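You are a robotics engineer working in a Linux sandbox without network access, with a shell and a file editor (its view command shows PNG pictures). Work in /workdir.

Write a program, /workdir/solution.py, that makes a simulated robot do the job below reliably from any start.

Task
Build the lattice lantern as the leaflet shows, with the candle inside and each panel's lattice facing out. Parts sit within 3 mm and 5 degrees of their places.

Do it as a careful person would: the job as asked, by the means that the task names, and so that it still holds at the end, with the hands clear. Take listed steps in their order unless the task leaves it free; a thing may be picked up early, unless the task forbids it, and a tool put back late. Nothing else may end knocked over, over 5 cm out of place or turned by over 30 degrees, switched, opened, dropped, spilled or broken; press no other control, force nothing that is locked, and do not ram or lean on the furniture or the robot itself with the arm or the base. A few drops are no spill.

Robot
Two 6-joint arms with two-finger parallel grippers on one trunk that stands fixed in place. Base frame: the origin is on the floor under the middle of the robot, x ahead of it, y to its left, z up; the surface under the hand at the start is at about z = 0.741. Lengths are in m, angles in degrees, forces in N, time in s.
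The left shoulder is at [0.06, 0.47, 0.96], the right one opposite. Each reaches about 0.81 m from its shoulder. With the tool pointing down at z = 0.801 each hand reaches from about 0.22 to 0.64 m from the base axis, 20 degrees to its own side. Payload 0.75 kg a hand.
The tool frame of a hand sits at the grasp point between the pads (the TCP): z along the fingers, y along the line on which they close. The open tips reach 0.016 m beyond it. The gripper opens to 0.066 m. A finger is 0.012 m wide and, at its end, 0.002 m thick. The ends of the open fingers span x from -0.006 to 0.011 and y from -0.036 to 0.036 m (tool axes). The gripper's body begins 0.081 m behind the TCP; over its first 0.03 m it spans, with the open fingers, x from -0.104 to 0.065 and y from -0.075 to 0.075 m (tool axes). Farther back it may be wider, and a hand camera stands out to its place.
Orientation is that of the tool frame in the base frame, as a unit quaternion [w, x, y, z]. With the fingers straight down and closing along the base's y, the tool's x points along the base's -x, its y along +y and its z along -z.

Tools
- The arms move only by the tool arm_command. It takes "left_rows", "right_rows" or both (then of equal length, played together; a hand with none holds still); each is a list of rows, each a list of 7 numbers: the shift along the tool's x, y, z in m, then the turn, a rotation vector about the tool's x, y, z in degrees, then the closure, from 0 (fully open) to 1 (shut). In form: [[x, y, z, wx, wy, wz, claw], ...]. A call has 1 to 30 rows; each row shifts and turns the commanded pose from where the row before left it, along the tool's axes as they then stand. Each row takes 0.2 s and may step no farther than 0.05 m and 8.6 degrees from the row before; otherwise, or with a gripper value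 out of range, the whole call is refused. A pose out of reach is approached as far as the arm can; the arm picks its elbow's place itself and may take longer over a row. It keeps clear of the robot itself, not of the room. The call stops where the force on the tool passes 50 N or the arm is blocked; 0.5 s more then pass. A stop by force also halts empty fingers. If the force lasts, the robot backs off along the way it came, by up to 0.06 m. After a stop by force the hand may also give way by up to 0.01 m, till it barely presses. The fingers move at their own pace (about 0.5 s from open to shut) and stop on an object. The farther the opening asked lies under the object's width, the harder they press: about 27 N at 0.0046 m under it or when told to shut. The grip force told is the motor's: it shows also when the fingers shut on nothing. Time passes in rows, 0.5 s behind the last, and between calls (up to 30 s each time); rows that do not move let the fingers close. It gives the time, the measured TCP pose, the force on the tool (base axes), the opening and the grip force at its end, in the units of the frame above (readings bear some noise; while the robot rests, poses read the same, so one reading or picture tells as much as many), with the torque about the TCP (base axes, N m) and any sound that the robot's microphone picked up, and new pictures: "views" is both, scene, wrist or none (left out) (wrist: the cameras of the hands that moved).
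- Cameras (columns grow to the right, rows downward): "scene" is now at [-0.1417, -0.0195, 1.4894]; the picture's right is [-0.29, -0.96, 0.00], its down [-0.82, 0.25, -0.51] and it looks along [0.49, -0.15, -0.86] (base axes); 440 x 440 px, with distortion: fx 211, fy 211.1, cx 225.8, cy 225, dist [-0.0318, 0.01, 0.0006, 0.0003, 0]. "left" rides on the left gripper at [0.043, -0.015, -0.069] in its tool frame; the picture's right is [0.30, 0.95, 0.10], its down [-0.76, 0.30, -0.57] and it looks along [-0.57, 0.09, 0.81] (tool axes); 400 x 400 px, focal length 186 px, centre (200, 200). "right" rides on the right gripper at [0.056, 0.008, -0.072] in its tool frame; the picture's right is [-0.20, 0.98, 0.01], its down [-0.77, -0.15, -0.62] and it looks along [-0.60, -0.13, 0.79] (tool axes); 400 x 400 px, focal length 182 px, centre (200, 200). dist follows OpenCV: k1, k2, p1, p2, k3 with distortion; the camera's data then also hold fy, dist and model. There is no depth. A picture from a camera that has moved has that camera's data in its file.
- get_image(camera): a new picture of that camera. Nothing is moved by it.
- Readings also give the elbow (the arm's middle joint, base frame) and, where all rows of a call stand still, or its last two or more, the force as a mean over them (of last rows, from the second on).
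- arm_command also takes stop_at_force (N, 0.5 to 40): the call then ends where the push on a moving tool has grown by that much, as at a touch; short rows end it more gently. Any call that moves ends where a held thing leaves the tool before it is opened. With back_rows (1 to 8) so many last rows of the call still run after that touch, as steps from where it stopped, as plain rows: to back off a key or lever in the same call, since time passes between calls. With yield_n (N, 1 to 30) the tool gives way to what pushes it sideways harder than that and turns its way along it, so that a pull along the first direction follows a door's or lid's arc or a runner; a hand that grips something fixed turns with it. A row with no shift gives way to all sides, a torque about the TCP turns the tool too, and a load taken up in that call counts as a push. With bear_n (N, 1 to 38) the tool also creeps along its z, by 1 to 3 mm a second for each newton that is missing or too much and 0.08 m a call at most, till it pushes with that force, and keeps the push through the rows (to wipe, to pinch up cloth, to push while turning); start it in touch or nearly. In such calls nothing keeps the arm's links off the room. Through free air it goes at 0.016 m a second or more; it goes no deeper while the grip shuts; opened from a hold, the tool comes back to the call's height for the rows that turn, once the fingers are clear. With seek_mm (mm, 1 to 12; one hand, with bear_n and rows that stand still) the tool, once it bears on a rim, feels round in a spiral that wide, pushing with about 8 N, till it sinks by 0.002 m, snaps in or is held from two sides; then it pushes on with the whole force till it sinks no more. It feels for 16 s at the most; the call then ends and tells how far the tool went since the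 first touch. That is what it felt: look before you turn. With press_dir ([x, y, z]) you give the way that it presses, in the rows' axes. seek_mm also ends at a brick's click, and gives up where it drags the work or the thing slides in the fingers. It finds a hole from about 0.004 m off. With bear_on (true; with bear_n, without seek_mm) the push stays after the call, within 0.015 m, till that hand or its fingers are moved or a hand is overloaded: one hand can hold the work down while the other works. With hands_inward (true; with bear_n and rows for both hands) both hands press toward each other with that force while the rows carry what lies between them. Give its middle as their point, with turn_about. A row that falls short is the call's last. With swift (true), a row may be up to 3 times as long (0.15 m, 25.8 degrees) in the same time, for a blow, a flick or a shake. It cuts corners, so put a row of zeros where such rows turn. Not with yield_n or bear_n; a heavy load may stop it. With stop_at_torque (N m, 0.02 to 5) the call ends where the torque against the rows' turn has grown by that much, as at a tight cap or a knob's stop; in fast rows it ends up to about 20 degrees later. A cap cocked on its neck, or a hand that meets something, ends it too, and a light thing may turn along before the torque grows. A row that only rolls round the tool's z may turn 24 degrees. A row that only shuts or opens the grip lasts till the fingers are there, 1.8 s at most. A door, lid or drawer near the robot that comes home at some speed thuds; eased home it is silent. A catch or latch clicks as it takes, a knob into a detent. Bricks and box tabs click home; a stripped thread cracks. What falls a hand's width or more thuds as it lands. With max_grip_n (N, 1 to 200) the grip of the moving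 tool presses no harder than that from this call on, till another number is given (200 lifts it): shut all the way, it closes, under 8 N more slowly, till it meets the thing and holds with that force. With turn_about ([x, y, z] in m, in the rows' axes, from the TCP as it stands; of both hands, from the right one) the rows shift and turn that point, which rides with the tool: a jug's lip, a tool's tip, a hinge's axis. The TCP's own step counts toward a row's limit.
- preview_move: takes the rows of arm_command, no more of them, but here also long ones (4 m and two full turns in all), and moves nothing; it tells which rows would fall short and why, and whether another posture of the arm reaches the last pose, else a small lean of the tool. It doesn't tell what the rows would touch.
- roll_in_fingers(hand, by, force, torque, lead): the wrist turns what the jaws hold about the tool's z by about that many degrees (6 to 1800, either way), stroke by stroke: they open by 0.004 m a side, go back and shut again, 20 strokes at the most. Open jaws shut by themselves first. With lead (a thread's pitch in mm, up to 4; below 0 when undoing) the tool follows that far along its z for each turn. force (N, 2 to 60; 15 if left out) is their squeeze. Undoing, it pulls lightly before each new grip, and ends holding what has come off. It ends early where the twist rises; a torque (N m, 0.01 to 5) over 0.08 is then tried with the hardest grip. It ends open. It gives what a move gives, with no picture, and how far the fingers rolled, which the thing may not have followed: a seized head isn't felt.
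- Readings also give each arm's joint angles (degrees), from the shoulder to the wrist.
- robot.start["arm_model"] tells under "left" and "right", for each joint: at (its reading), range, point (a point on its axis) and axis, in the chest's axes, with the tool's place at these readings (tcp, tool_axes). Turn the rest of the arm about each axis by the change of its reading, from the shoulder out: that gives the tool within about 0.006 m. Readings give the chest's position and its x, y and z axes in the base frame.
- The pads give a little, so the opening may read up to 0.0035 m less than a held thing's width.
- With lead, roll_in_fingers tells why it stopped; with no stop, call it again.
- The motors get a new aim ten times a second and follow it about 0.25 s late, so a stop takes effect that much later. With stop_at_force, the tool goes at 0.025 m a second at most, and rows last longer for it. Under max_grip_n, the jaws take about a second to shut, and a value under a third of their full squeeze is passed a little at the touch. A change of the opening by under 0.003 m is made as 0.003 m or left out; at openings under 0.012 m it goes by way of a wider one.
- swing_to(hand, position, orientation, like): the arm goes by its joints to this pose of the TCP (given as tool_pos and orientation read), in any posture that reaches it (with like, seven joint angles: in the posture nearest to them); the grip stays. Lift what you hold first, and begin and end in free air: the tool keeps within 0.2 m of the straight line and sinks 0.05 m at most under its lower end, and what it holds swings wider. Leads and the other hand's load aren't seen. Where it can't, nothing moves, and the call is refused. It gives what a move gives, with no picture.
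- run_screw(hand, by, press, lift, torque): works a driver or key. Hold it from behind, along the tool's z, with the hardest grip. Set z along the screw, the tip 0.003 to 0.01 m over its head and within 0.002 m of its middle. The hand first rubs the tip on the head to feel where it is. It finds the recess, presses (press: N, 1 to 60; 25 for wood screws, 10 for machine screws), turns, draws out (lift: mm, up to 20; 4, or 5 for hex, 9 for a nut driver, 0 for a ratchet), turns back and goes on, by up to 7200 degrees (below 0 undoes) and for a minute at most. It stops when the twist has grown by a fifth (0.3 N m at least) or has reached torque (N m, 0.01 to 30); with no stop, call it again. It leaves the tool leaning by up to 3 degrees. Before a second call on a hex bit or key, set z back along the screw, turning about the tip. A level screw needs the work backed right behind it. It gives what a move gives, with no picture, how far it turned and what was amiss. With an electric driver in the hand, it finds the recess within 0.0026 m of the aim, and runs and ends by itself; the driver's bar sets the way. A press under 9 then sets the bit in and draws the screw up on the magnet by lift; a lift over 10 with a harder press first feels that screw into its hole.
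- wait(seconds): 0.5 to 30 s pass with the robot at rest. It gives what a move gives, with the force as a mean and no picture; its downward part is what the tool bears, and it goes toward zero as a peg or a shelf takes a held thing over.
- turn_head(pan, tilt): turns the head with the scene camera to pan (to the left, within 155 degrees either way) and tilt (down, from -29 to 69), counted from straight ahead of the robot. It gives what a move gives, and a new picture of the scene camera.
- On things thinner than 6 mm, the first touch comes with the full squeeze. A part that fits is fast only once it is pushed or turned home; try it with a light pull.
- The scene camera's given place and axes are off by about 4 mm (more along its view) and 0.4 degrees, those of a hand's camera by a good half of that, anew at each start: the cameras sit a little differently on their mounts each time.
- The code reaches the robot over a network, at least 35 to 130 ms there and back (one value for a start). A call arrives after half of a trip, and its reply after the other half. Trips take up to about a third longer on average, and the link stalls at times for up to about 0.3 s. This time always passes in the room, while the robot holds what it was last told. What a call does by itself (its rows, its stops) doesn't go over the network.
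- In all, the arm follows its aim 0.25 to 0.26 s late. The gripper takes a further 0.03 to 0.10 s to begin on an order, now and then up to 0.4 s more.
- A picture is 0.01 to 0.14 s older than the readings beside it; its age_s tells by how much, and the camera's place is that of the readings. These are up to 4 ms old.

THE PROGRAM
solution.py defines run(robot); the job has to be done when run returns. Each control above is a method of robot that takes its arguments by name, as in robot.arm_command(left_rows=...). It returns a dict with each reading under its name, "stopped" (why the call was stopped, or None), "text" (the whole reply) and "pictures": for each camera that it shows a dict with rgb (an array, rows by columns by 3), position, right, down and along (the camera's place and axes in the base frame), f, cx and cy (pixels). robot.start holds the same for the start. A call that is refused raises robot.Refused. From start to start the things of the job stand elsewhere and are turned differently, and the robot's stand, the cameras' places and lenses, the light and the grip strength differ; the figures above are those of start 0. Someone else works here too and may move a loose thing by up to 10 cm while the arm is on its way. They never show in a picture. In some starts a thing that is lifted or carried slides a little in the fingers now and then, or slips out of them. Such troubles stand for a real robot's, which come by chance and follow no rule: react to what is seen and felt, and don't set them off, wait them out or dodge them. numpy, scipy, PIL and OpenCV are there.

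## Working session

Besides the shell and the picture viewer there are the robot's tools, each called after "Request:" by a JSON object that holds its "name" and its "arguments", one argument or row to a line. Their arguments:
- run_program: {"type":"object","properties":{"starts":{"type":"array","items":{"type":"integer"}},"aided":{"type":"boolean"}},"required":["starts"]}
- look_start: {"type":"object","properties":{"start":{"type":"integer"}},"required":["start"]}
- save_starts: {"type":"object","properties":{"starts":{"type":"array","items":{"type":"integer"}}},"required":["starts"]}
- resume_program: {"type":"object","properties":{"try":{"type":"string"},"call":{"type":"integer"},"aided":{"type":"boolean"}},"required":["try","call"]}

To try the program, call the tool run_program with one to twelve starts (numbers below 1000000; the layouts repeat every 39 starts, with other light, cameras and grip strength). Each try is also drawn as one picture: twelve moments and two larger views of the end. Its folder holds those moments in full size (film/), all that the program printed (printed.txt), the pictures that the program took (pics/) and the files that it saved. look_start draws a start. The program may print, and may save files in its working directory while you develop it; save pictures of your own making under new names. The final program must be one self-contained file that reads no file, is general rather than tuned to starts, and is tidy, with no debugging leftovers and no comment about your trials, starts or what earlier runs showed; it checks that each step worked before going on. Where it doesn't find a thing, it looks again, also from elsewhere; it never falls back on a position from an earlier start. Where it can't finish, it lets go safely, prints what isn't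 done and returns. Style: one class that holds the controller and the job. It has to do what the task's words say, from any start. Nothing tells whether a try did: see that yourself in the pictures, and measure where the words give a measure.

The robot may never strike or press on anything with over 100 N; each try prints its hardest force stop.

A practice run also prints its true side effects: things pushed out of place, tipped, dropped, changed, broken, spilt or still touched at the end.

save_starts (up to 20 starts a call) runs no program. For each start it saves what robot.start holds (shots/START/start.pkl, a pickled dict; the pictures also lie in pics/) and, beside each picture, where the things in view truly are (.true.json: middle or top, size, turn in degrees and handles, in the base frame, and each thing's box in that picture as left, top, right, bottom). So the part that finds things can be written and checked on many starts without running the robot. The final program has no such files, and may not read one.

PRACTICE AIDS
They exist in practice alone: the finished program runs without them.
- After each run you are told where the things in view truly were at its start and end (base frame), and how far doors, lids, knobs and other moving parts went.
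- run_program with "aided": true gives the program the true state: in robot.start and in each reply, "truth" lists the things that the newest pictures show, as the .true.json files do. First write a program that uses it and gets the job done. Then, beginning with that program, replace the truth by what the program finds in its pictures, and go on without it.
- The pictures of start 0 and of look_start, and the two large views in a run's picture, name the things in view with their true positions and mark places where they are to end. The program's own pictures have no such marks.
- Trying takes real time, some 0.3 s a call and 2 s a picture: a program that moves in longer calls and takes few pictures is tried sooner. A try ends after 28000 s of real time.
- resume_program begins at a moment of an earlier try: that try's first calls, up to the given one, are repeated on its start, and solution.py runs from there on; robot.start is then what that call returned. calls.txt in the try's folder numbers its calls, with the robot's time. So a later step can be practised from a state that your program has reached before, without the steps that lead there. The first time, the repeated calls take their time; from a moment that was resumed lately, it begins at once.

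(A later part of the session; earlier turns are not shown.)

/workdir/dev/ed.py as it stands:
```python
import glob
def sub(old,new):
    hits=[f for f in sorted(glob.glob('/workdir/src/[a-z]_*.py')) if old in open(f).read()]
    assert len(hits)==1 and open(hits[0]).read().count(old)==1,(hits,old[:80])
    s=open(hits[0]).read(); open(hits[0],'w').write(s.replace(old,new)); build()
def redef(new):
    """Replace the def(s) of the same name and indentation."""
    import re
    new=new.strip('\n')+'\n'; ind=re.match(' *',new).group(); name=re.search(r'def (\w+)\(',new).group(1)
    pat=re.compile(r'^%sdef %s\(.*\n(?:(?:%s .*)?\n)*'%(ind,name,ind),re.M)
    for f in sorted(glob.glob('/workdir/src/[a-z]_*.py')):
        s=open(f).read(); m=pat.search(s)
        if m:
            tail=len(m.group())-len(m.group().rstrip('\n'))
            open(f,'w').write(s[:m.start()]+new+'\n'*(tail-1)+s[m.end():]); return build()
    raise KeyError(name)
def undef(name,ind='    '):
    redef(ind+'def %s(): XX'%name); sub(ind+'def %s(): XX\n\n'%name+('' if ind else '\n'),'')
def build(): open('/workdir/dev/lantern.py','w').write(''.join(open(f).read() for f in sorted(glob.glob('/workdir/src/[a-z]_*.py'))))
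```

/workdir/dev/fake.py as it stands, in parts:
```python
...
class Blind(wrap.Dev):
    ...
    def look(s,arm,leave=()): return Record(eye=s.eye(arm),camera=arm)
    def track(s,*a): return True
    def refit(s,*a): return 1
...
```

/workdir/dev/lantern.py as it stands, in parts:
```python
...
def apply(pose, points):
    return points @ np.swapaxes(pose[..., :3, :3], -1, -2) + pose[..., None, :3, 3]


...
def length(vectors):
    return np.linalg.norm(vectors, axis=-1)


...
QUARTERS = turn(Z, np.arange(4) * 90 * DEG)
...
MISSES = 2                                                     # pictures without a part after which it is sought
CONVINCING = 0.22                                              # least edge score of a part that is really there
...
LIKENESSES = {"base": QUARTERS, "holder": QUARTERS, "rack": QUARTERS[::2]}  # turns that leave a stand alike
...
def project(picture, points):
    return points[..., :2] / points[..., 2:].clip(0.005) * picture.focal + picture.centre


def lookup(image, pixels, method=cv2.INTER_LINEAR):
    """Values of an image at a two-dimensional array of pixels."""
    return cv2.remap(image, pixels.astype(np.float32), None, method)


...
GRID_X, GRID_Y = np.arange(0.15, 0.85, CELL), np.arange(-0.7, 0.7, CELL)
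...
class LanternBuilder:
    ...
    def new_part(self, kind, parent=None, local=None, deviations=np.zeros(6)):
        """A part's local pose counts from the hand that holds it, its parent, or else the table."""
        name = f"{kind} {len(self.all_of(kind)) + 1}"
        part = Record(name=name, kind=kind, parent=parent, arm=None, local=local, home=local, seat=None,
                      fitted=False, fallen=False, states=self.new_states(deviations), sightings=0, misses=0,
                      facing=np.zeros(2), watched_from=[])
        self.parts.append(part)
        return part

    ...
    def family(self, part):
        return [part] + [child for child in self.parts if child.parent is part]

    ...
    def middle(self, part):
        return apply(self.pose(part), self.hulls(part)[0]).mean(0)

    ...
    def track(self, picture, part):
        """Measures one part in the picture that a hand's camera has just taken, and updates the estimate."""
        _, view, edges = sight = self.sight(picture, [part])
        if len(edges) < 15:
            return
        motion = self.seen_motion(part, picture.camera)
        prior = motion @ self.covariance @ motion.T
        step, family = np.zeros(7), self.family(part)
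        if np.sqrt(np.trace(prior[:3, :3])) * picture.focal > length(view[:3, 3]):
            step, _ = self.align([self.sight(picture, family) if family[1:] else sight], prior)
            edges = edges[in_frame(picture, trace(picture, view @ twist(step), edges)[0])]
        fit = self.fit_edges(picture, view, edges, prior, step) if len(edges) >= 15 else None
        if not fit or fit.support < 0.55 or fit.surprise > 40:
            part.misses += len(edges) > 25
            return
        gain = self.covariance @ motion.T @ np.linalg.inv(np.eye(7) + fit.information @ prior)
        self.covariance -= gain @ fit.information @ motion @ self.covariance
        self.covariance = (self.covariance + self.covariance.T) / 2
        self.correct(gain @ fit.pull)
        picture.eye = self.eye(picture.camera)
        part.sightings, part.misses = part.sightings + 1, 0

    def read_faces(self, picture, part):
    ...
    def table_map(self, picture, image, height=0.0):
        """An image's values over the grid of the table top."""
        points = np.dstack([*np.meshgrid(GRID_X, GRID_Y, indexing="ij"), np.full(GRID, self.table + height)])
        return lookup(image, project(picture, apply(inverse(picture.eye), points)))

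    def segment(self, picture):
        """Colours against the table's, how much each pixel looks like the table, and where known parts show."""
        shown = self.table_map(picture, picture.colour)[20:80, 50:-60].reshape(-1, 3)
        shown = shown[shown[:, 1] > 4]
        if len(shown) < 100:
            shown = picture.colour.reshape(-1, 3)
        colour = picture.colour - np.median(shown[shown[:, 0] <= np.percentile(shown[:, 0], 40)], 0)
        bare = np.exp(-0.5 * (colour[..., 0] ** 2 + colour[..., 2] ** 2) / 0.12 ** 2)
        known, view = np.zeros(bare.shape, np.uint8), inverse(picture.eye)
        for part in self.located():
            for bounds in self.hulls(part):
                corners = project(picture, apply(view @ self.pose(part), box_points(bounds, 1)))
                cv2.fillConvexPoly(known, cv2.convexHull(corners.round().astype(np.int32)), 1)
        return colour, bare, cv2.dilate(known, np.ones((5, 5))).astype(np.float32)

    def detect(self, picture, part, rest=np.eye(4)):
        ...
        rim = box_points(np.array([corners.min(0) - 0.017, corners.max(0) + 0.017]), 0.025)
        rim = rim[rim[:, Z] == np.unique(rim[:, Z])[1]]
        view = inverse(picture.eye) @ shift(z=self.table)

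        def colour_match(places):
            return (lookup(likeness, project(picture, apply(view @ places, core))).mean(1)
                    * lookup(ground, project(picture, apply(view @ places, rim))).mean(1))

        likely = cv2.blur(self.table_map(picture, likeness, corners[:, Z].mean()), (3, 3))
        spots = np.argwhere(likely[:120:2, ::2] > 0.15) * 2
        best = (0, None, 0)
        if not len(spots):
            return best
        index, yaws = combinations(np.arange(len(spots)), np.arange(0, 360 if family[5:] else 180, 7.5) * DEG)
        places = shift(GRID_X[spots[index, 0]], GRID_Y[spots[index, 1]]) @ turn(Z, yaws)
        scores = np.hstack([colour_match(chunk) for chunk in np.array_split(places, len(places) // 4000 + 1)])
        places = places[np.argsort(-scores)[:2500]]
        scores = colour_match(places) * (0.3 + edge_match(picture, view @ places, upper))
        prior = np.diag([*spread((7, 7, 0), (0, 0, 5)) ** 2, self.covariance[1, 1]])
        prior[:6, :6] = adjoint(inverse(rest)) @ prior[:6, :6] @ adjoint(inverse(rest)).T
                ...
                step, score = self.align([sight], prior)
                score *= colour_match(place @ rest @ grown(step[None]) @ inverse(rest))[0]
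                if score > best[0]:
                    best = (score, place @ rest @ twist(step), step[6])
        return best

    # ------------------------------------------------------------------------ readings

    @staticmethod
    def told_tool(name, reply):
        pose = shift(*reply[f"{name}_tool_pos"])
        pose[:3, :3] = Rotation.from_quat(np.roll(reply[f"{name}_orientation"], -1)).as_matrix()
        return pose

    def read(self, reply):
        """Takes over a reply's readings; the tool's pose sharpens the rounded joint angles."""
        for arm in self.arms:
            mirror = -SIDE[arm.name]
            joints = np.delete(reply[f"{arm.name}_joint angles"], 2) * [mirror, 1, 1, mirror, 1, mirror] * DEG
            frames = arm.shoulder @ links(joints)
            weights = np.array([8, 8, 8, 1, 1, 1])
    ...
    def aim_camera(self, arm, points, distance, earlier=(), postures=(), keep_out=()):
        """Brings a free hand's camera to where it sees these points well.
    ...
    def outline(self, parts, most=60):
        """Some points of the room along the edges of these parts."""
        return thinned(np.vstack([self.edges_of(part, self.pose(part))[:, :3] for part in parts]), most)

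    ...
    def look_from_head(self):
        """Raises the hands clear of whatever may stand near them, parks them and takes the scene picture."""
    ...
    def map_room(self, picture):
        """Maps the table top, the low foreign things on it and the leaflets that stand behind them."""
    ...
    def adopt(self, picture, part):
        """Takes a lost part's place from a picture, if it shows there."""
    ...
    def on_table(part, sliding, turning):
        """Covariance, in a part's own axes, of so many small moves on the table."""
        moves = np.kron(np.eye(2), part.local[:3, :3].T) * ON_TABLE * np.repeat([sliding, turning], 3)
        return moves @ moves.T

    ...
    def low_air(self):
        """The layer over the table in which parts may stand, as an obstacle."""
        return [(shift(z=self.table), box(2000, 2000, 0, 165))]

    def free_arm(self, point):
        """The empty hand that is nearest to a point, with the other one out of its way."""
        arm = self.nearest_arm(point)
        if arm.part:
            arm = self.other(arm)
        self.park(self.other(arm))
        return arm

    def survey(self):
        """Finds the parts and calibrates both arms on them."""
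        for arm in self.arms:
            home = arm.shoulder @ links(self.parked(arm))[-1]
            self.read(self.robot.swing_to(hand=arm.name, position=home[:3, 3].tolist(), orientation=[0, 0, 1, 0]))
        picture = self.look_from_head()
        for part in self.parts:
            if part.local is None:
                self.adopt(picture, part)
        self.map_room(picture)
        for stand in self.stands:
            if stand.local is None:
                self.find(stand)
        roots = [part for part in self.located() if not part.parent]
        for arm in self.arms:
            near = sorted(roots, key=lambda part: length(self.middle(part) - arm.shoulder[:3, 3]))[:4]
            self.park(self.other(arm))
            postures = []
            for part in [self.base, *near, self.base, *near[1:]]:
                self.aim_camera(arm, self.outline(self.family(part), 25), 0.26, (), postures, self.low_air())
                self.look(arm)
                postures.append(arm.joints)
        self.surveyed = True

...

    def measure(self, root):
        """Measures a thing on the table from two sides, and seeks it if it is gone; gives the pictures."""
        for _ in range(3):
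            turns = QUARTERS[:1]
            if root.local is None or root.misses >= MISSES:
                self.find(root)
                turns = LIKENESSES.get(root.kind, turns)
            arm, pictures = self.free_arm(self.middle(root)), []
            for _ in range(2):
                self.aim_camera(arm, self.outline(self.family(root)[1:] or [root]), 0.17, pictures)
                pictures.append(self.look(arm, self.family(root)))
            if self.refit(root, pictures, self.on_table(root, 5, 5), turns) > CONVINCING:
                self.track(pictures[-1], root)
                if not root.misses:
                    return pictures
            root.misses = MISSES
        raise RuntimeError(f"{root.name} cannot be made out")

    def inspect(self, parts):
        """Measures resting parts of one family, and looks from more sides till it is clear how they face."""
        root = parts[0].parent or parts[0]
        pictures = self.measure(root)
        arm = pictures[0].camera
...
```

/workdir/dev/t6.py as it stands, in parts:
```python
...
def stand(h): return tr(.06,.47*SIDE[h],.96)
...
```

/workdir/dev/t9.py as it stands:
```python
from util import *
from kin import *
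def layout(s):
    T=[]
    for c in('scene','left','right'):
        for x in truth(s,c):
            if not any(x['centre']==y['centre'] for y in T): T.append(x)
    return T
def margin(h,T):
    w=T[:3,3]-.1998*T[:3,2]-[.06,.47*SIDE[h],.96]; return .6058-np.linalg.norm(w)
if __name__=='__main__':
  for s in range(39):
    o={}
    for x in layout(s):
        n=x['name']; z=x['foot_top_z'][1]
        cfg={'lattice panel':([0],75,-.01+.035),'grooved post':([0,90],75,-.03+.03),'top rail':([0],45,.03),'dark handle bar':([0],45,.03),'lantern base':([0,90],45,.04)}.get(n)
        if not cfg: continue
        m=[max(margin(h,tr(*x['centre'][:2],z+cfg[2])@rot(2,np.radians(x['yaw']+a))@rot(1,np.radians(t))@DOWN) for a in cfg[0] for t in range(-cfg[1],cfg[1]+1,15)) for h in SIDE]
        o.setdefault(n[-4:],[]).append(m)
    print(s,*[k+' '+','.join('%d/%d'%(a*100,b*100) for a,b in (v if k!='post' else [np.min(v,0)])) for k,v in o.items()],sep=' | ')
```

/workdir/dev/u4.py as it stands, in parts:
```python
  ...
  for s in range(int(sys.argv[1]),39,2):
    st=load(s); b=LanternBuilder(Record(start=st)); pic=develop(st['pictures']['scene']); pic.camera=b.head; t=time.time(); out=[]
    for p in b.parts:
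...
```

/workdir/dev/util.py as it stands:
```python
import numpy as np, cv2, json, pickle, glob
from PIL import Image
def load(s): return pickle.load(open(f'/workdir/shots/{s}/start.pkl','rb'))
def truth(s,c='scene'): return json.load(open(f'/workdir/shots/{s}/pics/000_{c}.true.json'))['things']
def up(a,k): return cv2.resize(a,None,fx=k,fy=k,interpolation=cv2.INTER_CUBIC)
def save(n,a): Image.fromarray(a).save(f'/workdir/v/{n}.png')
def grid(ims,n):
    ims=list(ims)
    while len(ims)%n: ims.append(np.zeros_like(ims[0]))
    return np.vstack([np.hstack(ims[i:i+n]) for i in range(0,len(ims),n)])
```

View /workdir/v/a.png

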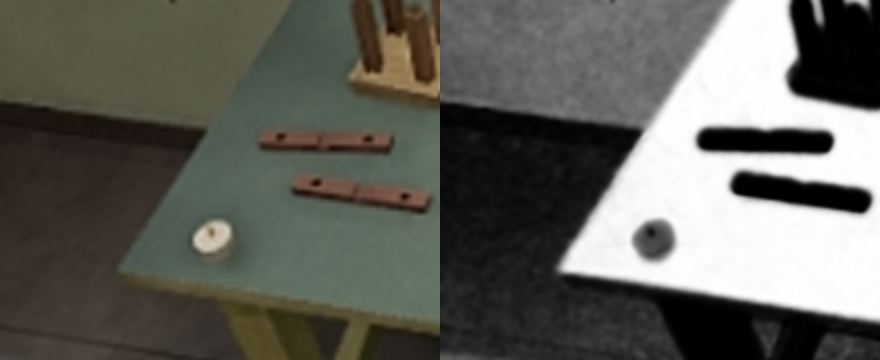

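```bash
cd /workdir/dev; sed -i "s/pic=develop(st\['pictures'\]\['scene'\]); pic.camera=b.head/pic=b.picture(b.head,st['pictures']['scene'])/" u4.py; export OMP_NUM_THREADS=1 OPENBLAS_NUM_THREADS=1; (python u4.py 0 > /tmp/a0 & python u4.py 1 > /tmp/a1; wait); cat /tmp/a0 /tmp/a1 | cut -c1-60 | grep -v '^s '
cat > e6.py <<'EOF'
from ed import *
sub('''        bare = np.exp(-0.5 * (colour[..., 0] ** 2 + colour[..., 2] ** 2) / 0.12 ** 2)
''','''        bare = np.exp(-0.5 * (colour[..., 0] ** 2 + colour[..., 2] ** 2) / 0.12 ** 2)
        sure = bare ** 8 * (abs(colour[..., 1]) < 0.7)
        colour[..., 1] -= cv2.blur(sure * colour[..., 1], (101, 101)) / (cv2.blur(sure, (101, 101)) + 0.01)
        bare *= np.clip(2.5 - colour[..., 1] / 0.2, 0, 1)
''')
sub('''        likely = cv2.blur(self.table_map(picture, likeness, corners[:, Z].mean()), (3, 3))
''','''        likely = cv2.blur(self.table_map(picture, likeness, corners[:, Z].mean()), (3, 3))
        for x, y in part.decoys:
            likely[np.hypot(GRID_X[:, None] - x, GRID_Y - y) < 0.035] = 0
''')
sub('''        def colour_match(places):
            return (lookup(likeness, project(picture, apply(view @ places, core))).mean(1)
''','''        def colour_match(places):
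            away = 0 if part.last_seen is None else length(places[:, :2, 3] - part.last_seen) / 0.3
            return (lookup(likeness, project(picture, apply(view @ places, core))).mean(1) / (1 + away ** 4)
''')
sub('''                      facing=np.zeros(2), watched_from=[])''','''                      facing=np.zeros(2), last_seen=None, decoys=[], watched_from=[])''')
redef('''
    def find(self, part, by_head):
        """Searches the table for a part: with the head, if that is still worth trying, then with the hands."""
        overview = self.look_from_head()
        part.local = part.parent = None
        for member in self.family(part):
            member.facing *= member.fitted
        if not (by_head and self.adopt(overview, part)):
            places = [(x, y) for y in (0.12, -0.12, 0.36, -0.4) for x in (0.55, 0.3)]
            for x, y in places if part.last_seen is None else [part.last_seen] + places:
                target = np.array([x, y, self.table])
                arm = self.free_arm(target)
                self.aim_camera(arm, target[None], 0.3, keep_out=self.low_air())
                if self.adopt(self.look(arm), part):
                    break
            else:
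                part.decoys = []
                raise RuntimeError(f"{part.name} is nowhere to be seen")
        self.map_room(overview)
''')
sub('''            if stand.local is None:
                self.find(stand)
''','''            if stand.local is None:
                self.find(stand, by_head=False)
''')
redef('''
    def measure(self, root):
        """Measures a thing on the table from two sides, and seeks it if it is gone; gives the pictures."""
        for _ in range(4):
            sought = root.local is None or root.misses >= MISSES
            if sought:
                self.find(root, by_head=len(root.decoys) < 2)
            arm, pictures = self.free_arm(self.middle(root)), []
            for _ in range(2):
                self.aim_camera(arm, self.outline(self.family(root)[1:] or [root]), 0.17, pictures)
                pictures.append(self.look(arm, self.family(root)))
            turns = LIKENESSES[root.kind] if sought and root.kind in LIKENESSES else QUARTERS[:1]
            if self.refit(root, pictures, self.on_table(root, 5, 5), turns) > CONVINCING:
                self.track(pictures[-1], root)
                if not root.misses:
                    root.decoys = []
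                    return pictures
            elif sought:
                root.decoys.append(self.middle(root)[:2])
            root.misses = MISSES
        raise RuntimeError(f"{root.name} cannot be made out")
''')
sub('''        part.sightings, part.misses = part.sightings + 1, 0
''','''        part.sightings, part.misses, part.last_seen = part.sightings + 1, 0, self.middle(part)[:2]
''')
sub('''    @staticmethod
    def lose(part):
        part.arm = part.parent = part.local = None
        part.fitted, part.fallen = False, True
''','''    def lose(self, part):
        part.fitted, part.fallen, part.last_seen = False, True, self.middle(part)[:2]
        part.arm = part.parent = part.local = None
''')
EOF
python e6.py; echo NEW; (python u4.py 0 > /tmp/a0 & python u4.py 1 > /tmp/a1; wait); cat /tmp/a0 /tmp/a1 | cut -c1-60 | grep -v '^s '; timeout 280 python fake.py 7
```

```text
14 hold 0.12 45 -13
38 hold 0.14 36  13
base [0.13 0.16 0.17 0.22] [-1.2 -0.2 -0.2] [4.9 3.7 0.5]
rack [0.13 0.16 0.16 0.21] [-1.5  1.1  0.1] [4.9 3.9 0.5]
holder [0.12 0.13 0.13 0.17] [-1.5 -1.   0.3] [5.2 4.8 0.8]
candle [0.22 0.28 0.28 0.37] [-1.6 -0.2 -0. ] [4.5 4.3 0.3]
rail [0.16 0.16 0.16 0.2 ] [-1.  -0.1 -0.1] [4.3 4.8 0.6]
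handle [0.14 0.17 0.23 0.27] [0.  0.4 0. ] [4.4 4.6 0.6]
 3 rail 0.01 403  -4 hand 0.11 371   7
11 hold 0.23 38   4
13 hold 0.10 30  13
17 rail 0.02 427  33
21 hold 0.16 45  -0
23 hold 0.25 44  -8
27 hold 0.13 51   1
29 hold 0.17 41  13
base [0.14 0.16 0.17 0.24] [0.2 0.4 0.1] [9.1 5.1 0.5]
rack [0.14 0.15 0.16 0.21] [-0.7  1.  -0. ] [8.1 5.3 0.6]
holder [0.13 0.15 0.15 0.18] [ 1.7 -0.5  0.4] [8.9 6.9 0.7]
candle [0.26 0.27 0.28 0.39] [-0.8  0.3 -0. ] [8.3 5.5 0.3]
rail [0.06 0.09 0.13 0.2 ] [-0.2  0.7 -0.2] [8.7 5.3 0.5]
handle [0.14 0.17 0.2  0.25] [ 0.8 -0.7 -0. ] [9.4 6.  0.4]
NEW
14 hold 0.12 45 -13
38 hold 0.14 36  13
base [0.13 0.16 0.17 0.21] [-1.2 -0.2 -0.1] [4.9 3.7 0.4]
rack [0.13 0.16 0.16 0.22] [-1.7  1.1  0.1] [4.8 3.9 0.5]
holder [0.12 0.13 0.14 0.18] [-1.3 -1.   0.3] [5.5 4.7 0.8]
candle [0.29 0.36 0.36 0.43] [-1.7 -0.2  0. ] [4.4 4.3 0.3]
rail [0.17 0.17 0.19 0.2 ] [-1.  -0.1 -0.2] [4.4 4.8 0.6]
handle [0.15 0.18 0.22 0.25] [-0.5  0.5  0. ] [4.3 4.8 0.6]
 3 rail 0.01 403  -5 hand 0.10 370   6
11 hold 0.22 37   4
13 hold 0.11 31  13
17 rail 0.02 294 -53 hand 0.05 866  41
21 hold 0.16 45  -0
23 hold 0.23 44  -8
25 hand 0.23 35  -1
27 hold 0.13 51   0
29 hold 0.17 41  13
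base [0.14 0.16 0.18 0.22] [0.1 0.3 0. ] [9.  5.1 0.4]
rack [0.14 0.15 0.16 0.21] [-0.6  0.9  0. ] [8.2 5.4 0.7]
holder [0.13 0.14 0.14 0.18] [ 1.4 -0.5  0.4] [8.8 6.8 1. ]
candle [0.32 0.35 0.35 0.44] [-0.8  0.2  0. ] [8.3 5.5 0.3]
rail [0.06 0.1  0.13 0.2 ] [-0.2  0.6 -0.1] [8.7 5.3 0.4]
handle [0.13 0.17 0.17 0.25] [-0.3 -1.4 -0.1] [8.9 5.4 0.5]
297 27.654581236
```

Request:
{"name": "run_program", "arguments": {
  "starts": [10,11,12,13,14,15,18,19,21,5]
}}

```text
start 10: the program ran to its end; ended at 1366 s after 644 calls; force stops 0; side effects: none; picture: runs/016_start10/film.png
truly, at the start (base frame, m): lantern base middle [0.469, -0.063, 0.748], turned 126.0 degrees; grooved post middle [0.46, 0.199, 0.816], turned 87.0 degrees; grooved post middle [0.526, 0.195, 0.816], turned -105.0 degrees; grooved post middle [0.457, 0.133, 0.816], turned -170.0 degrees; grooved post middle [0.523, 0.129, 0.816], turned 74.0 degrees; lattice panel middle [0.345, -0.258, 0.798], turned 102.0 degrees; lattice panel middle [0.396, -0.248, 0.798], turned 102.0 degrees; lattice panel middle [0.448, -0.237, 0.798], turned 102.0 degrees; lattice panel middle [0.5, -0.226, 0.798], turned 102.0 degrees; battery candle middle [0.319, -0.02, 0.755], turned 129.0 degrees; top rail middle [0.5, -0.375, 0.744], turned -9.0 degrees; top rail middle [0.335, 0.189, 0.744], turned -96.0 degrees; dark handle bar middle [0.283, 0.109, 0.748], turned -74.0 degrees; panel holder middle [0.422, -0.242, 0.751], turned -78.0 degrees; post holder middle [0.491, 0.164, 0.751], turned -93.0 degrees
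truly, at the end (base frame, m): lantern base middle [0.435, -0.067, 0.748], turned 96.0 degrees; grooved post middle [0.381, -0.024, 0.81], turned -84.0 degrees; grooved post middle [0.479, -0.013, 0.81], turned -174.0 degrees; grooved post middle [0.489, -0.111, 0.81], turned 96.0 degrees; grooved post middle [0.391, -0.121, 0.81], turned 6.0 degrees; lattice panel middle [0.484, -0.062, 0.81], turned 96.0 degrees; lattice panel middle [0.43, -0.018, 0.81], turned -174.0 degrees; lattice panel middle [0.44, -0.116, 0.81], turned 6.0 degrees; lattice panel middle [0.386, -0.072, 0.81], turned -84.0 degrees; battery candle middle [0.434, -0.067, 0.771], turned 54.0 degrees; top rail middle [0.386, -0.073, 0.869], turned 96.0 degrees; top rail middle [0.484, -0.062, 0.869], turned -84.0 degrees; dark handle bar middle [0.435, -0.068, 0.876], turned -174.0 degrees; candleholder middle [0.33, -0.586, 0.761], turned -67.0 degrees; panel holder middle [0.422, -0.242, 0.751], turned -78.0 degrees; candleholder middle [0.498, -0.619, 0.764], turned 9.0 degrees
fitted 12

start 11: the program ran to its end; ended at 1289 s after 638 calls; force stops 0; side effects: none; picture: runs/016_start11/film.png
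truly, at the start (base frame, m): lantern base middle [0.432, -0.124, 0.746], turned 87.0 degrees; grooved post middle [0.468, 0.187, 0.814], turned 3.0 degrees; grooved post middle [0.532, 0.201, 0.814], turned 8.0 degrees; grooved post middle [0.481, 0.123, 0.814], turned -156.0 degrees; grooved post middle [0.546, 0.137, 0.814], turned -1.0 degrees; lattice panel middle [0.304, -0.306, 0.797], turned 90.0 degrees; lattice panel middle [0.356, -0.306, 0.797], turned 90.0 degrees; lattice panel middle [0.409, -0.306, 0.797], turned 90.0 degrees; lattice panel middle [0.461, -0.306, 0.797], turned 90.0 degrees; battery candle middle [0.563, -0.058, 0.754], turned -120.0 degrees; top rail middle [0.325, 0.11, 0.743], turned -165.0 degrees; top rail middle [0.434, -0.478, 0.743], turned 62.0 degrees; dark handle bar middle [0.43, 0.283, 0.746], turned -6.0 degrees; panel holder middle [0.382, -0.306, 0.749], turned -90.0 degrees; candleholder middle [0.488, -0.602, 0.764], turned -147.0 degrees
truly, at the end (base frame, m): lantern base middle [0.359, -0.022, 0.746], turned 88.0 degrees; grooved post middle [0.41, 0.025, 0.808], turned 178.0 degrees; grooved post middle [0.313, 0.028, 0.808], turned -92.0 degrees; grooved post middle [0.406, -0.073, 0.808], turned 88.0 degrees; grooved post middle [0.309, -0.069, 0.808], turned -2.0 degrees; lattice panel middle [0.361, 0.027, 0.808], turned 178.0 degrees; lattice panel middle [0.409, -0.024, 0.808], turned 88.0 degrees; lattice panel middle [0.311, -0.02, 0.808], turned -92.0 degrees; lattice panel middle [0.357, -0.072, 0.808], turned -2.0 degrees; battery candle middle [0.359, -0.022, 0.77], turned -41.0 degrees; top rail middle [0.361, 0.027, 0.867], turned -2.0 degrees; top rail middle [0.358, -0.071, 0.867],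 turned 178.0 degrees; dark handle bar middle [0.36, -0.022, 0.874], turned 88.0 degrees; panel holder middle [0.381, -0.306, 0.749], turned -90.0 degrees; candleholder middle [0.38, -0.628, 0.757], turned -103.0 degrees; candleholder middle [0.488, -0.602, 0.764], turned -147.0 degrees
truly, parts that move: display tray left ear turns from 90 (shut) to 0 (open) degrees: -0 at the start, -0 to -0 on the way, -0 at the end; display tray left wall turns from 90 (shut) to 0 (open) degrees: -0 at the start, -0 to -0 on the way, -0 at the end
564 Trouble: rail 2 is not where it was
fitted 12

start 12: the program ran to its end; ended at 1855 s after 880 calls; force stops 0; side effects: none; picture: runs/016_start12/film.png
truly, at the start (base frame, m): lantern base middle [0.482, 0.046, 0.748], turned 5.0 degrees; grooved post middle [0.436, 0.37, 0.822], turned 116.0 degrees; grooved post middle [0.506, 0.387, 0.822], turned 117.0 degrees; grooved post middle [0.453, 0.299, 0.822], turned -72.0 degrees; grooved post middle [0.524, 0.316, 0.822], turned 0.0 degrees; lattice panel middle [0.348, -0.133, 0.803], turned 98.0 degrees; lattice panel middle [0.406, -0.126, 0.803], turned 98.0 degrees; lattice panel middle [0.464, -0.118, 0.803], turned 98.0 degrees; lattice panel middle [0.521, -0.111, 0.803], turned 98.0 degrees; battery candle middle [0.404, 0.154, 0.756], turned 167.0 degrees; top rail middle [0.292, 0.091, 0.743], turned 51.0 degrees; top rail middle [0.307, 0.3, 0.743], turned 142.0 degrees; dark handle bar middle [0.356, -0.338, 0.748], turned 65.0 degrees; panel holder middle [0.435, -0.122, 0.751], turned -82.0 degrees; post holder middle [0.48, 0.343, 0.751], turned -76.0 degrees
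truly, at the end (base frame, m): lantern base middle [0.483, 0.047, 0.748], turned 3.0 degrees; grooved post middle [0.54, -0.003, 0.816], turned 93.0 degrees; grooved post middle [0.534, 0.105, 0.816], turned -177.0 degrees; grooved post middle [0.432, -0.01, 0.816], turned 3.0 degrees; grooved post middle [0.426, 0.098, 0.816], turned -87.0 degrees; lattice panel middle [0.429, 0.044, 0.816], turned -87.0 degrees; lattice panel middle [0.538, 0.05, 0.816], turned 93.0 degrees; lattice panel middle [0.486, -0.006, 0.816], turned 3.0 degrees; top rail middle [0.486, -0.006, 0.881], turned 3.0 degrees; top rail middle [0.48, 0.102, 0.881], turned 3.0 degrees; dark handle bar middle [0.483, 0.047, 0.889], turned -87.0 degrees; candleholder middle [0.396, -0.461, 0.76], turned -51.0 degrees; post holder middle [0.478, 0.344, 0.751], turned -76.0 degrees; candleholder middle [0.52, -0.454, 0.762], turned -34.0 degrees; display tray left wall middle [0.458, -0.536, 0.738], turned to -0.0 degrees (shut 90.0, open 0.0); display tray left ear middle [0.572, -0.532, 0.738], turned to -0.0 degrees (shut 90.0, open 0.0)
truly, parts that move: display tray left wall turns from 90 (shut) to 0 (open) degrees: -0 at the start, -0 to -0 on the way, -0 at the end; display tray left ear turns from 90 (shut) to 0 (open) degrees: -0 at the start, -0 to -0 on the way, -0 at the end
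682 Trouble: rail 2 does not sit in its seat
835 Trouble: handle 1 does not go into its seat
fitted 12

start 13: the program ran to its end; ended at 1314 s after 606 calls; force stops 0; side effects: none; picture: runs/016_start13/film.png
truly, at the start (base frame, m): lantern base middle [0.505, 0.067, 0.752], turned -125.0 degrees; grooved post middle [0.591, 0.356, 0.819], turned 93.0 degrees; grooved post middle [0.656, 0.347, 0.819], turned 160.0 degrees; grooved post middle [0.583, 0.291, 0.819], turned -21.0 degrees; grooved post middle [0.647, 0.283, 0.819], turned -111.0 degrees; lattice panel middle [0.344, -0.093, 0.802], turned -96.0 degrees; lattice panel middle [0.396, -0.098, 0.802], turned 84.0 degrees; lattice panel middle [0.448, -0.103, 0.802], turned 84.0 degrees; lattice panel middle [0.5, -0.108, 0.802], turned 84.0 degrees; battery candle middle [0.368, 0.352, 0.759], turned 70.0 degrees; top rail middle [0.428, 0.322, 0.748], turned -93.0 degrees; top rail middle [0.491, 0.384, 0.748], turned -85.0 degrees; dark handle bar middle [0.528, -0.259, 0.752], turned 108.0 degrees; panel holder middle [0.422, -0.1, 0.755], turned -96.0 degrees
truly, at the end (base frame, m): lantern base middle [0.393, 0.064, 0.752], turned -95.0 degrees; grooved post middle [0.341, 0.02, 0.813], turned -5.0 degrees; grooved post middle [0.437, 0.012, 0.813], turned 85.0 degrees; grooved post middle [0.445, 0.109, 0.813], turned 175.0 degrees; grooved post middle [0.349, 0.117, 0.813], turned -95.0 degrees; lattice panel middle [0.345, 0.069, 0.813], turned -95.0 degrees; lattice panel middle [0.397, 0.112, 0.813], turned 175.0 degrees; lattice panel middle [0.441, 0.061, 0.813], turned 85.0 degrees; lattice panel middle [0.389, 0.017, 0.813], turned -5.0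 degrees; top rail middle [0.389, 0.016, 0.871], turned 175.0 degrees; top rail middle [0.397, 0.113, 0.871], turned 175.0 degrees; dark handle bar middle [0.393, 0.064, 0.879], turned -95.0 degrees; candleholder middle [0.418, -0.409, 0.764], turned -66.0 degrees; candleholder middle [0.541, -0.41, 0.764], turned -131.0 degrees; display tray left wall middle [0.426, -0.557, 0.743], turned to -0.0 degrees (shut 90.0, open 0.0); display tray left ear middle [0.541, -0.56, 0.743], turned to -0.0 degrees (shut 90.0, open 0.0)
truly, parts that move: display tray left wall turns from 90 (shut) to 0 (open) degrees: -0 at the start, -0 to -0 on the way, -0 at the end; display tray left ear turns from 90 (shut) to 0 (open) degrees: -0 at the start, -0 to -0 on the way, -0 at the end
fitted 12

start 14: the program ran to its end; ended at 1482 s after 699 calls; force stops 0; side effects: none; picture: runs/016_start14/film.png
truly, at the start (base frame, m): lantern base middle [0.528, 0.022, 0.745], turned 162.0 degrees; grooved post middle [0.564, 0.306, 0.821], turned 74.0 degrees; grooved post middle [0.636, 0.287, 0.821], turned -104.0 degrees; grooved post middle [0.545, 0.234, 0.821], turned 89.0 degrees; grooved post middle [0.617, 0.215, 0.821], turned -97.0 degrees; lattice panel middle [0.468, -0.19, 0.801], turned 90.0 degrees; lattice panel middle [0.527, -0.19, 0.801], turned 90.0 degrees; lattice panel middle [0.586, -0.189, 0.801], turned 90.0 degrees; lattice panel middle [0.645, -0.189, 0.801], turned 90.0 degrees; battery candle middle [0.377, -0.128, 0.753], turned -97.0 degrees; top rail middle [0.344, 0.095, 0.741], turned -85.0 degrees; top rail middle [0.39, 0.256, 0.741], turned -97.0 degrees; dark handle bar middle [0.38, -0.352, 0.745], turned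 75.0 degrees; panel holder middle [0.557, -0.19, 0.748], turned -90.0 degrees; candleholder middle [0.511, -0.495, 0.756], turned -40.0 degrees; candleholder middle [0.35, -0.503, 0.756], turned -80.0 degrees
truly, at the end (base frame, m): lantern base middle [0.459, -0.017, 0.745], turned 163.0 degrees; grooved post middle [0.527, 0.02, 0.815], turned 163.0 degrees; grooved post middle [0.422, 0.051, 0.815], turned -107.0 degrees; grooved post middle [0.495, -0.085, 0.815], turned 73.0 degrees; grooved post middle [0.39, -0.054, 0.815], turned -17.0 degrees; lattice panel middle [0.406, -0.001, 0.814], turned -107.0 degrees; lattice panel middle [0.443, -0.069, 0.814], turned -16.0 degrees; lattice panel middle [0.511, -0.032, 0.814], turned 73.0 degrees; lattice panel middle [0.474, 0.036, 0.814], turned 163.0 degrees; top rail middle [0.443, -0.069, 0.88], turned -16.0 degrees; top rail middle [0.474, 0.036, 0.88], turned 163.0 degrees; dark handle bar middle [0.459, -0.017, 0.888], turned -107.0 degrees; candleholder middle [0.35, -0.503, 0.756], turned -80.0 degrees; candleholder middle [0.511, -0.495, 0.756], turned -40.0 degrees; display tray left wall middle [0.41, -0.645, 0.735], turned to -0.0 degrees (shut 90.0, open 0.0); post holder middle [0.588, 0.262, 0.748], turned -104.0 degrees
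truly, parts that move: display tray left wall turns from 90 (shut) to 0 (open) degrees: -0 at the start, -0 to -0 on the way, -0 at the end
fitted 12

start 15: the program ran to its end; ended at 1567 s after 754 calls; force stops 0; side effects: none; picture: runs/016_start15/film.png
truly, at the start (base frame, m): lantern base middle [0.519, 0.112, 0.755], turned -9.0 degrees; grooved post middle [0.53, 0.357, 0.822], turned 158.0 degrees; grooved post middle [0.593, 0.339, 0.822], turned -99.0 degrees; grooved post middle [0.512, 0.295, 0.822], turned -29.0 degrees; grooved post middle [0.575, 0.277, 0.822], turned -29.0 degrees; lattice panel middle [0.4, -0.058, 0.805], turned 80.0 degrees; lattice panel middle [0.451, -0.068, 0.805], turned 80.0 degrees; lattice panel middle [0.502, -0.077, 0.805], turned 80.0 degrees; lattice panel middle [0.553, -0.086, 0.805], turned 80.0 degrees; battery candle middle [0.304, 0.104, 0.763], turned -14.0 degrees; top rail middle [0.503, 0.448, 0.751], turned -168.0 degrees; top rail middle [0.432, -0.224, 0.751], turned -162.0 degrees; dark handle bar middle [0.392, 0.337, 0.755], turned -3.0 degrees; panel holder middle [0.477, -0.072, 0.758], turned -100.0 degrees; post holder middle [0.553, 0.317, 0.758], turned -106.0 degrees; leaflet middle [0.784, 0.198, 0.874], turned -87.0 degrees
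truly, at the end (base frame, m): lantern base middle [0.417, 0.077, 0.755], turned -9.0 degrees; grooved post middle [0.362, 0.036, 0.816], turned -9.0 degrees; grooved post middle [0.472, 0.117, 0.816], turned 171.0 degrees; grooved post middle [0.458, 0.022, 0.816], turned 81.0 degrees; grooved post middle [0.377, 0.132, 0.816], turned -99.0 degrees; lattice panel middle [0.37, 0.084, 0.816], turned -99.0 degrees; lattice panel middle [0.424, 0.124, 0.816], turned 171.0 degrees; lattice panel middle [0.465, 0.07, 0.816], turned 81.0 degrees; lattice panel middle [0.409, 0.029, 0.816], turned -9.0 degrees; battery candle middle [0.417, 0.076, 0.778], turned 16.0 degrees; top rail middle [0.465, 0.07, 0.874], turned -99.0 degrees; top rail middle [0.369, 0.084, 0.874], turned 81.0 degrees; dark handle bar middle [0.417, 0.077, 0.881], turned 171.0 degrees; candleholder middle [0.361, -0.469, 0.77], turned -150.0 degrees; candleholder middle [0.494, -0.441, 0.77], turned -161.0 degrees; display tray left wall middle [0.329, -0.549, 0.746], turned to -0.0 degrees (shut 90.0, open 0.0)
truly, parts that move: display tray left wall turns from 90 (shut) to 0 (open) degrees: -0 at the start, -0 to -0 on the way, -0 at the end
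687 Trouble: rail 2 does not go into its seat
fitted 12

start 18: the program ran to its end; ended at 302 s after 100 calls; force stops 0; side effects: none; picture: runs/016_start18/film.png
truly, at the start (base frame, m): lantern base middle [0.541, -0.042, 0.745], turned -90.0 degrees; grooved post middle [0.337, 0.255, 0.817], turned 11.0 degrees; grooved post middle [0.401, 0.284, 0.817], turned -143.0 degrees; grooved post middle [0.365, 0.191, 0.817], turned -149.0 degrees; grooved post middle [0.429, 0.22, 0.817], turned 105.0 degrees; lattice panel middle [0.409, -0.231, 0.798], turned 67.0 degrees; lattice panel middle [0.461, -0.253, 0.798], turned 67.0 degrees; lattice panel middle [0.512, -0.274, 0.798], turned 67.0 degrees; lattice panel middle [0.563, -0.296, 0.798], turned 67.0 degrees; battery candle middle [0.577, 0.17, 0.753], turned -59.0 degrees; top rail middle [0.27, -0.124, 0.741], turned -88.0 degrees; top rail middle [0.374, -0.012, 0.741], turned -82.0 degrees; dark handle bar middle [0.298, 0.109, 0.745], turned -94.0 degrees; post holder middle [0.383, 0.238, 0.748], turned -66.0 degrees; panel holder middle [0.486, -0.264, 0.748], turned -113.0 degrees; leaflet middle [0.774, -0.007, 0.865], turned -81.0 degrees
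truly, at the end (base frame, m): lantern base middle [0.562, -0.12, 0.745], turned -91.0 degrees; grooved post middle [0.337, 0.255, 0.817], turned 11.0 degrees; grooved post middle [0.401, 0.284, 0.817], turned -143.0 degrees; grooved post middle [0.365, 0.191, 0.817], turned -149.0 degrees; grooved post middle [0.429, 0.22, 0.817], turned 105.0 degrees; lattice panel middle [0.409, -0.231, 0.798], turned 67.0 degrees; lattice panel middle [0.461, -0.253, 0.798], turned 67.0 degrees; lattice panel middle [0.512, -0.274, 0.798], turned 67.0 degrees; lattice panel middle [0.563, -0.296, 0.798], turned 67.0 degrees; battery candle middle [0.577, 0.17, 0.753], turned -59.0 degrees; top rail middle [0.27, -0.124, 0.741], turned -88.0 degrees; top rail middle [0.374, -0.012, 0.741], turned -82.0 degrees; dark handle bar middle [0.298, 0.109, 0.745], turned -94.0 degrees; candleholder middle [0.344, -0.538, 0.758], turned -69.0 degrees; post holder middle [0.383, 0.238, 0.748], turned -66.0 degrees; panel holder middle [0.486, -0.264, 0.748], turned -113.0 degrees
48 Trouble: base 1 is not where it was
62 Trouble: candle 1 cannot be brought to a seat
66 Trouble: candle 1 cannot be brought to a seat
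70 Trouble: candle 1 cannot be brought to a seat
74 Trouble: candle 1 cannot be brought to a seat
78 Trouble: candle 1 cannot be brought to a seat
81 Trouble: candle 1 cannot be brought to a seat
85 Trouble: candle 1 cannot be brought to a seat
89 Trouble: candle 1 cannot be brought to a seat
92 Trouble: candle 1 cannot be brought to a seat
95 Trouble: candle 1 cannot be brought to a seat
99 Trouble: candle 1 cannot be brought to a seat
100 Not fitted: candle 1, post 1, post 2, post 3, post 4, panel 1, panel 2, panel 3, panel 4, rail 1, rail 2, handle 1
fitted 0

start 19: the program ran to its end; ended at 1751 s after 683 calls; force stops 0; side effects: none; picture: runs/016_start19/film.png
truly, at the start (base frame, m): lantern base middle [0.462, 0.141, 0.745], turned -150.0 degrees; grooved post middle [0.426, 0.401, 0.816], turned 70.0 degrees; grooved post middle [0.49, 0.377, 0.816], turned -21.0 degrees; grooved post middle [0.402, 0.337, 0.816], turned -32.0 degrees; grooved post middle [0.466, 0.313, 0.816], turned -97.0 degrees; lattice panel middle [0.342, -0.093, 0.798], turned 105.0 degrees; lattice panel middle [0.395, -0.079, 0.798], turned 105.0 degrees; lattice panel middle [0.448, -0.065, 0.798], turned 105.0 degrees; lattice panel middle [0.501, -0.051, 0.798], turned 105.0 degrees; battery candle middle [0.331, 0.269, 0.753], turned 59.0 degrees; top rail middle [0.407, -0.238, 0.741], turned -50.0 degrees; top rail middle [0.274, 0.416, 0.741], turned -12.0 degrees; dark handle bar middle [0.276, 0.259, 0.745], turned -67.0 degrees; panel holder middle [0.421, -0.072, 0.748], turned -75.0 degrees; post holder middle [0.446, 0.357, 0.748], turned -111.0 degrees
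truly, at the end (base frame, m): lantern base middle [0.462, 0.141, 0.745], turned -150.0 degrees; grooved post middle [0.426, 0.401, 0.816], turned 70.0 degrees; grooved post middle [0.49, 0.377, 0.816], turned -21.0 degrees; grooved post middle [0.526, 0.283, 0.744], turned -55.0 degrees; grooved post middle [0.466, 0.313, 0.816], turned -98.0 degrees; lattice panel middle [0.342, -0.093, 0.798], turned 105.0 degrees; lattice panel middle [0.395, -0.079, 0.798], turned 105.0 degrees; lattice panel middle [0.448, -0.065, 0.798], turned 105.0 degrees; lattice panel middle [0.501, -0.051, 0.798], turned 105.0 degrees; battery candle middle [0.462, 0.141, 0.77], turned -68.0 degrees; top rail middle [0.407, -0.238, 0.741], turned -50.0 degrees; top rail middle [0.274, 0.416, 0.741], turned -12.0 degrees; dark handle bar middle [0.276, 0.259, 0.745], turned -67.0 degrees; candleholder middle [0.336, -0.464, 0.762], turned -26.0 degrees; post holder middle [0.446, 0.357, 0.748], turned -111.0 degrees; display tray left wall middle [0.413, -0.531, 0.736], turned to -0.0 degrees (shut 90.0, open 0.0)
truly, parts that move: display tray left wall turns from 90 (shut) to 0 (open) degrees: -0 at the start, -0 to -0 on the way, -0 at the end; display tray left ear turns from 90 (shut) to 0 (open) degrees: -0 at the start, -0 to -0 on the way, -0 at the end
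234 Trouble: post 4 does not go into its seat
275 Trouble: holder 1 cannot be made out
315 Trouble: holder 1 cannot be made out
355 Trouble: holder 1 cannot be made out
399 Trouble: holder 1 cannot be made out
450 Trouble: holder 1 is nowhere to be seen
492 Trouble: base 1 is not where it was
530 Trouble: base 1 cannot be made out
566 Trouble: base 1 cannot be made out
603 Trouble: base 1 cannot be made out
639 Trouble: base 1 cannot be made out
675 Trouble: base 1 cannot be made out
683 Not fitted: post 1, post 2, post 3, post 4, panel 1, panel 2, panel 3, panel 4, rail 1, rail 2, handle 1
fitted 1

start 21: the program ran to its end; ended at 1617 s after 754 calls; force stops 0; side effects: none; picture: runs/016_start21/film.png
truly, at the start (base frame, m): lantern base middle [0.526, 0.004, 0.754], turned 8.0 degrees; grooved post middle [0.477, 0.237, 0.82], turned 92.0 degrees; grooved post middle [0.542, 0.239, 0.82], turned -102.0 degrees; grooved post middle [0.479, 0.172, 0.82], turned 84.0 degrees; grooved post middle [0.544, 0.174, 0.82], turned 15.0 degrees; lattice panel middle [0.445, -0.261, 0.803], turned 113.0 degrees; lattice panel middle [0.493, -0.241, 0.803], turned 113.0 degrees; lattice panel middle [0.541, -0.22, 0.803], turned 113.0 degrees; lattice panel middle [0.589, -0.2, 0.803], turned 113.0 degrees; battery candle middle [0.368, -0.125, 0.761], turned -104.0 degrees; top rail middle [0.316, 0.004, 0.75], turned -69.0 degrees; top rail middle [0.361, 0.234, 0.75], turned -54.0 degrees; dark handle bar middle [0.486, -0.385, 0.754], turned 41.0 degrees; panel holder middle [0.517, -0.231, 0.756], turned -67.0 degrees; candleholder middle [0.388, -0.518, 0.765], turned -83.0 degrees; candleholder middle [0.566, -0.492, 0.771],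 turned 43.0 degrees
truly, at the end (base frame, m): lantern base middle [0.427, 0.025, 0.754], turned 9.0 degrees; grooved post middle [0.468, 0.08, 0.815], turned -172.0 degrees; grooved post middle [0.372, 0.066, 0.815], turned -82.0 degrees; grooved post middle [0.482, -0.016, 0.815], turned 98.0 degrees; grooved post middle [0.386, -0.03, 0.815], turned 9.0 degrees; lattice panel middle [0.475, 0.032, 0.814], turned 98.0 degrees; lattice panel middle [0.42, 0.073, 0.814], turned -172.0 degrees; lattice panel middle [0.379, 0.018, 0.814], turned -81.0 degrees; lattice panel middle [0.434, -0.023, 0.814], turned 9.0 degrees; top rail middle [0.379, 0.018, 0.872], turned 98.0 degrees; top rail middle [0.475, 0.032, 0.872], turned 98.0 degrees; dark handle bar middle [0.427, 0.025, 0.88], turned -172.0 degrees; candleholder middle [0.388, -0.518, 0.765], turned -83.0 degrees; candleholder middle [0.566, -0.492, 0.771], turned 43.0 degrees; panel holder middle [0.516, -0.231, 0.756], turned -66.0 degrees; post holder middle [0.505, 0.207, 0.756], turned -84.0 degrees
fitted 12

start 5: the program ran to its end; ended at 1581 s after 690 calls; force stops 0; side effects: none; picture: runs/016_start5/film.png
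truly, at the start (base frame, m): lantern base middle [0.553, 0.119, 0.757], turned 7.0 degrees; grooved post middle [0.436, 0.361, 0.829], turned -19.0 degrees; grooved post middle [0.497, 0.325, 0.829], turned -32.0 degrees; grooved post middle [0.4, 0.301, 0.829], turned -44.0 degrees; grooved post middle [0.461, 0.265, 0.829], turned 162.0 degrees; lattice panel middle [0.482, -0.064, 0.811], turned 97.0 degrees; lattice panel middle [0.538, -0.058, 0.811], turned 97.0 degrees; lattice panel middle [0.594, -0.051, 0.811], turned 97.0 degrees; lattice panel middle [0.65, -0.045, 0.811], turned 97.0 degrees; battery candle middle [0.409, 0.011, 0.765], turned -5.0 degrees; top rail middle [0.591, 0.353, 0.753], turned -77.0 degrees; top rail middle [0.317, -0.206, 0.753], turned 107.0 degrees; dark handle bar middle [0.382, 0.087, 0.757], turned -20.0 degrees; post holder middle [0.448, 0.313, 0.76], turned -121.0 degrees; panel holder middle [0.566, -0.055, 0.76], turned -83.0 degrees
truly, at the end (base frame, m): lantern base middle [0.552, 0.12, 0.757], turned 7.0 degrees; grooved post middle [0.506, 0.061, 0.823], turned 8.0 degrees; grooved post middle [0.61, 0.074, 0.823], turned 97.0 degrees; grooved post middle [0.597, 0.178, 0.823], turned -173.0 degrees; grooved post middle [0.493, 0.165, 0.823], turned -83.0 degrees; lattice panel middle [0.5, 0.113, 0.823], turned -83.0 degrees; lattice panel middle [0.604, 0.126, 0.823], turned 97.0 degrees; lattice panel middle [0.546, 0.171, 0.823], turned -173.0 degrees; lattice panel middle [0.635, -0.111, 0.811], turned 73.0 degrees; battery candle middle [0.552, 0.118, 0.782], turned -19.0 degrees; top rail middle [0.591, 0.353, 0.753], turned -77.0 degrees; top rail middle [0.317, -0.206, 0.753], turned 107.0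 degrees; dark handle bar middle [0.382, 0.087, 0.757], turned -20.0 degrees; candleholder middle [0.432, -0.533, 0.772], turned -15.0 degrees; post holder middle [0.448, 0.313, 0.76], turned -121.0 degrees; candleholder middle [0.558, -0.535, 0.769], turned -142.0 degrees
truly, parts that move: display tray left wall turns from 90 (shut) to 0 (open) degrees: -0 at the start, -0 to -0 on the way, -0 at the end
162 Trouble: post 2 does not go into its seat
444 Trouble: panel 4 does not sit in its seat
646 Trouble: panel 1 cannot be brought to a seat
651 Trouble: panel 1 cannot be brought to a seat
655 Trouble: panel 1 cannot be brought to a seat
660 Trouble: panel 1 cannot be brought to a seat
665 Trouble: panel 1 cannot be brought to a seat
670 Trouble: panel 1 cannot be brought to a seat
675 Trouble: panel 1 cannot be brought to a seat
680 Trouble: panel 1 cannot be brought to a seat
684 Trouble: panel 1 cannot be brought to a seat
689 Trouble: panel 1 cannot be brought to a seat
690 Not fitted: panel 1, rail 1, rail 2, handle 1
fitted 8
```

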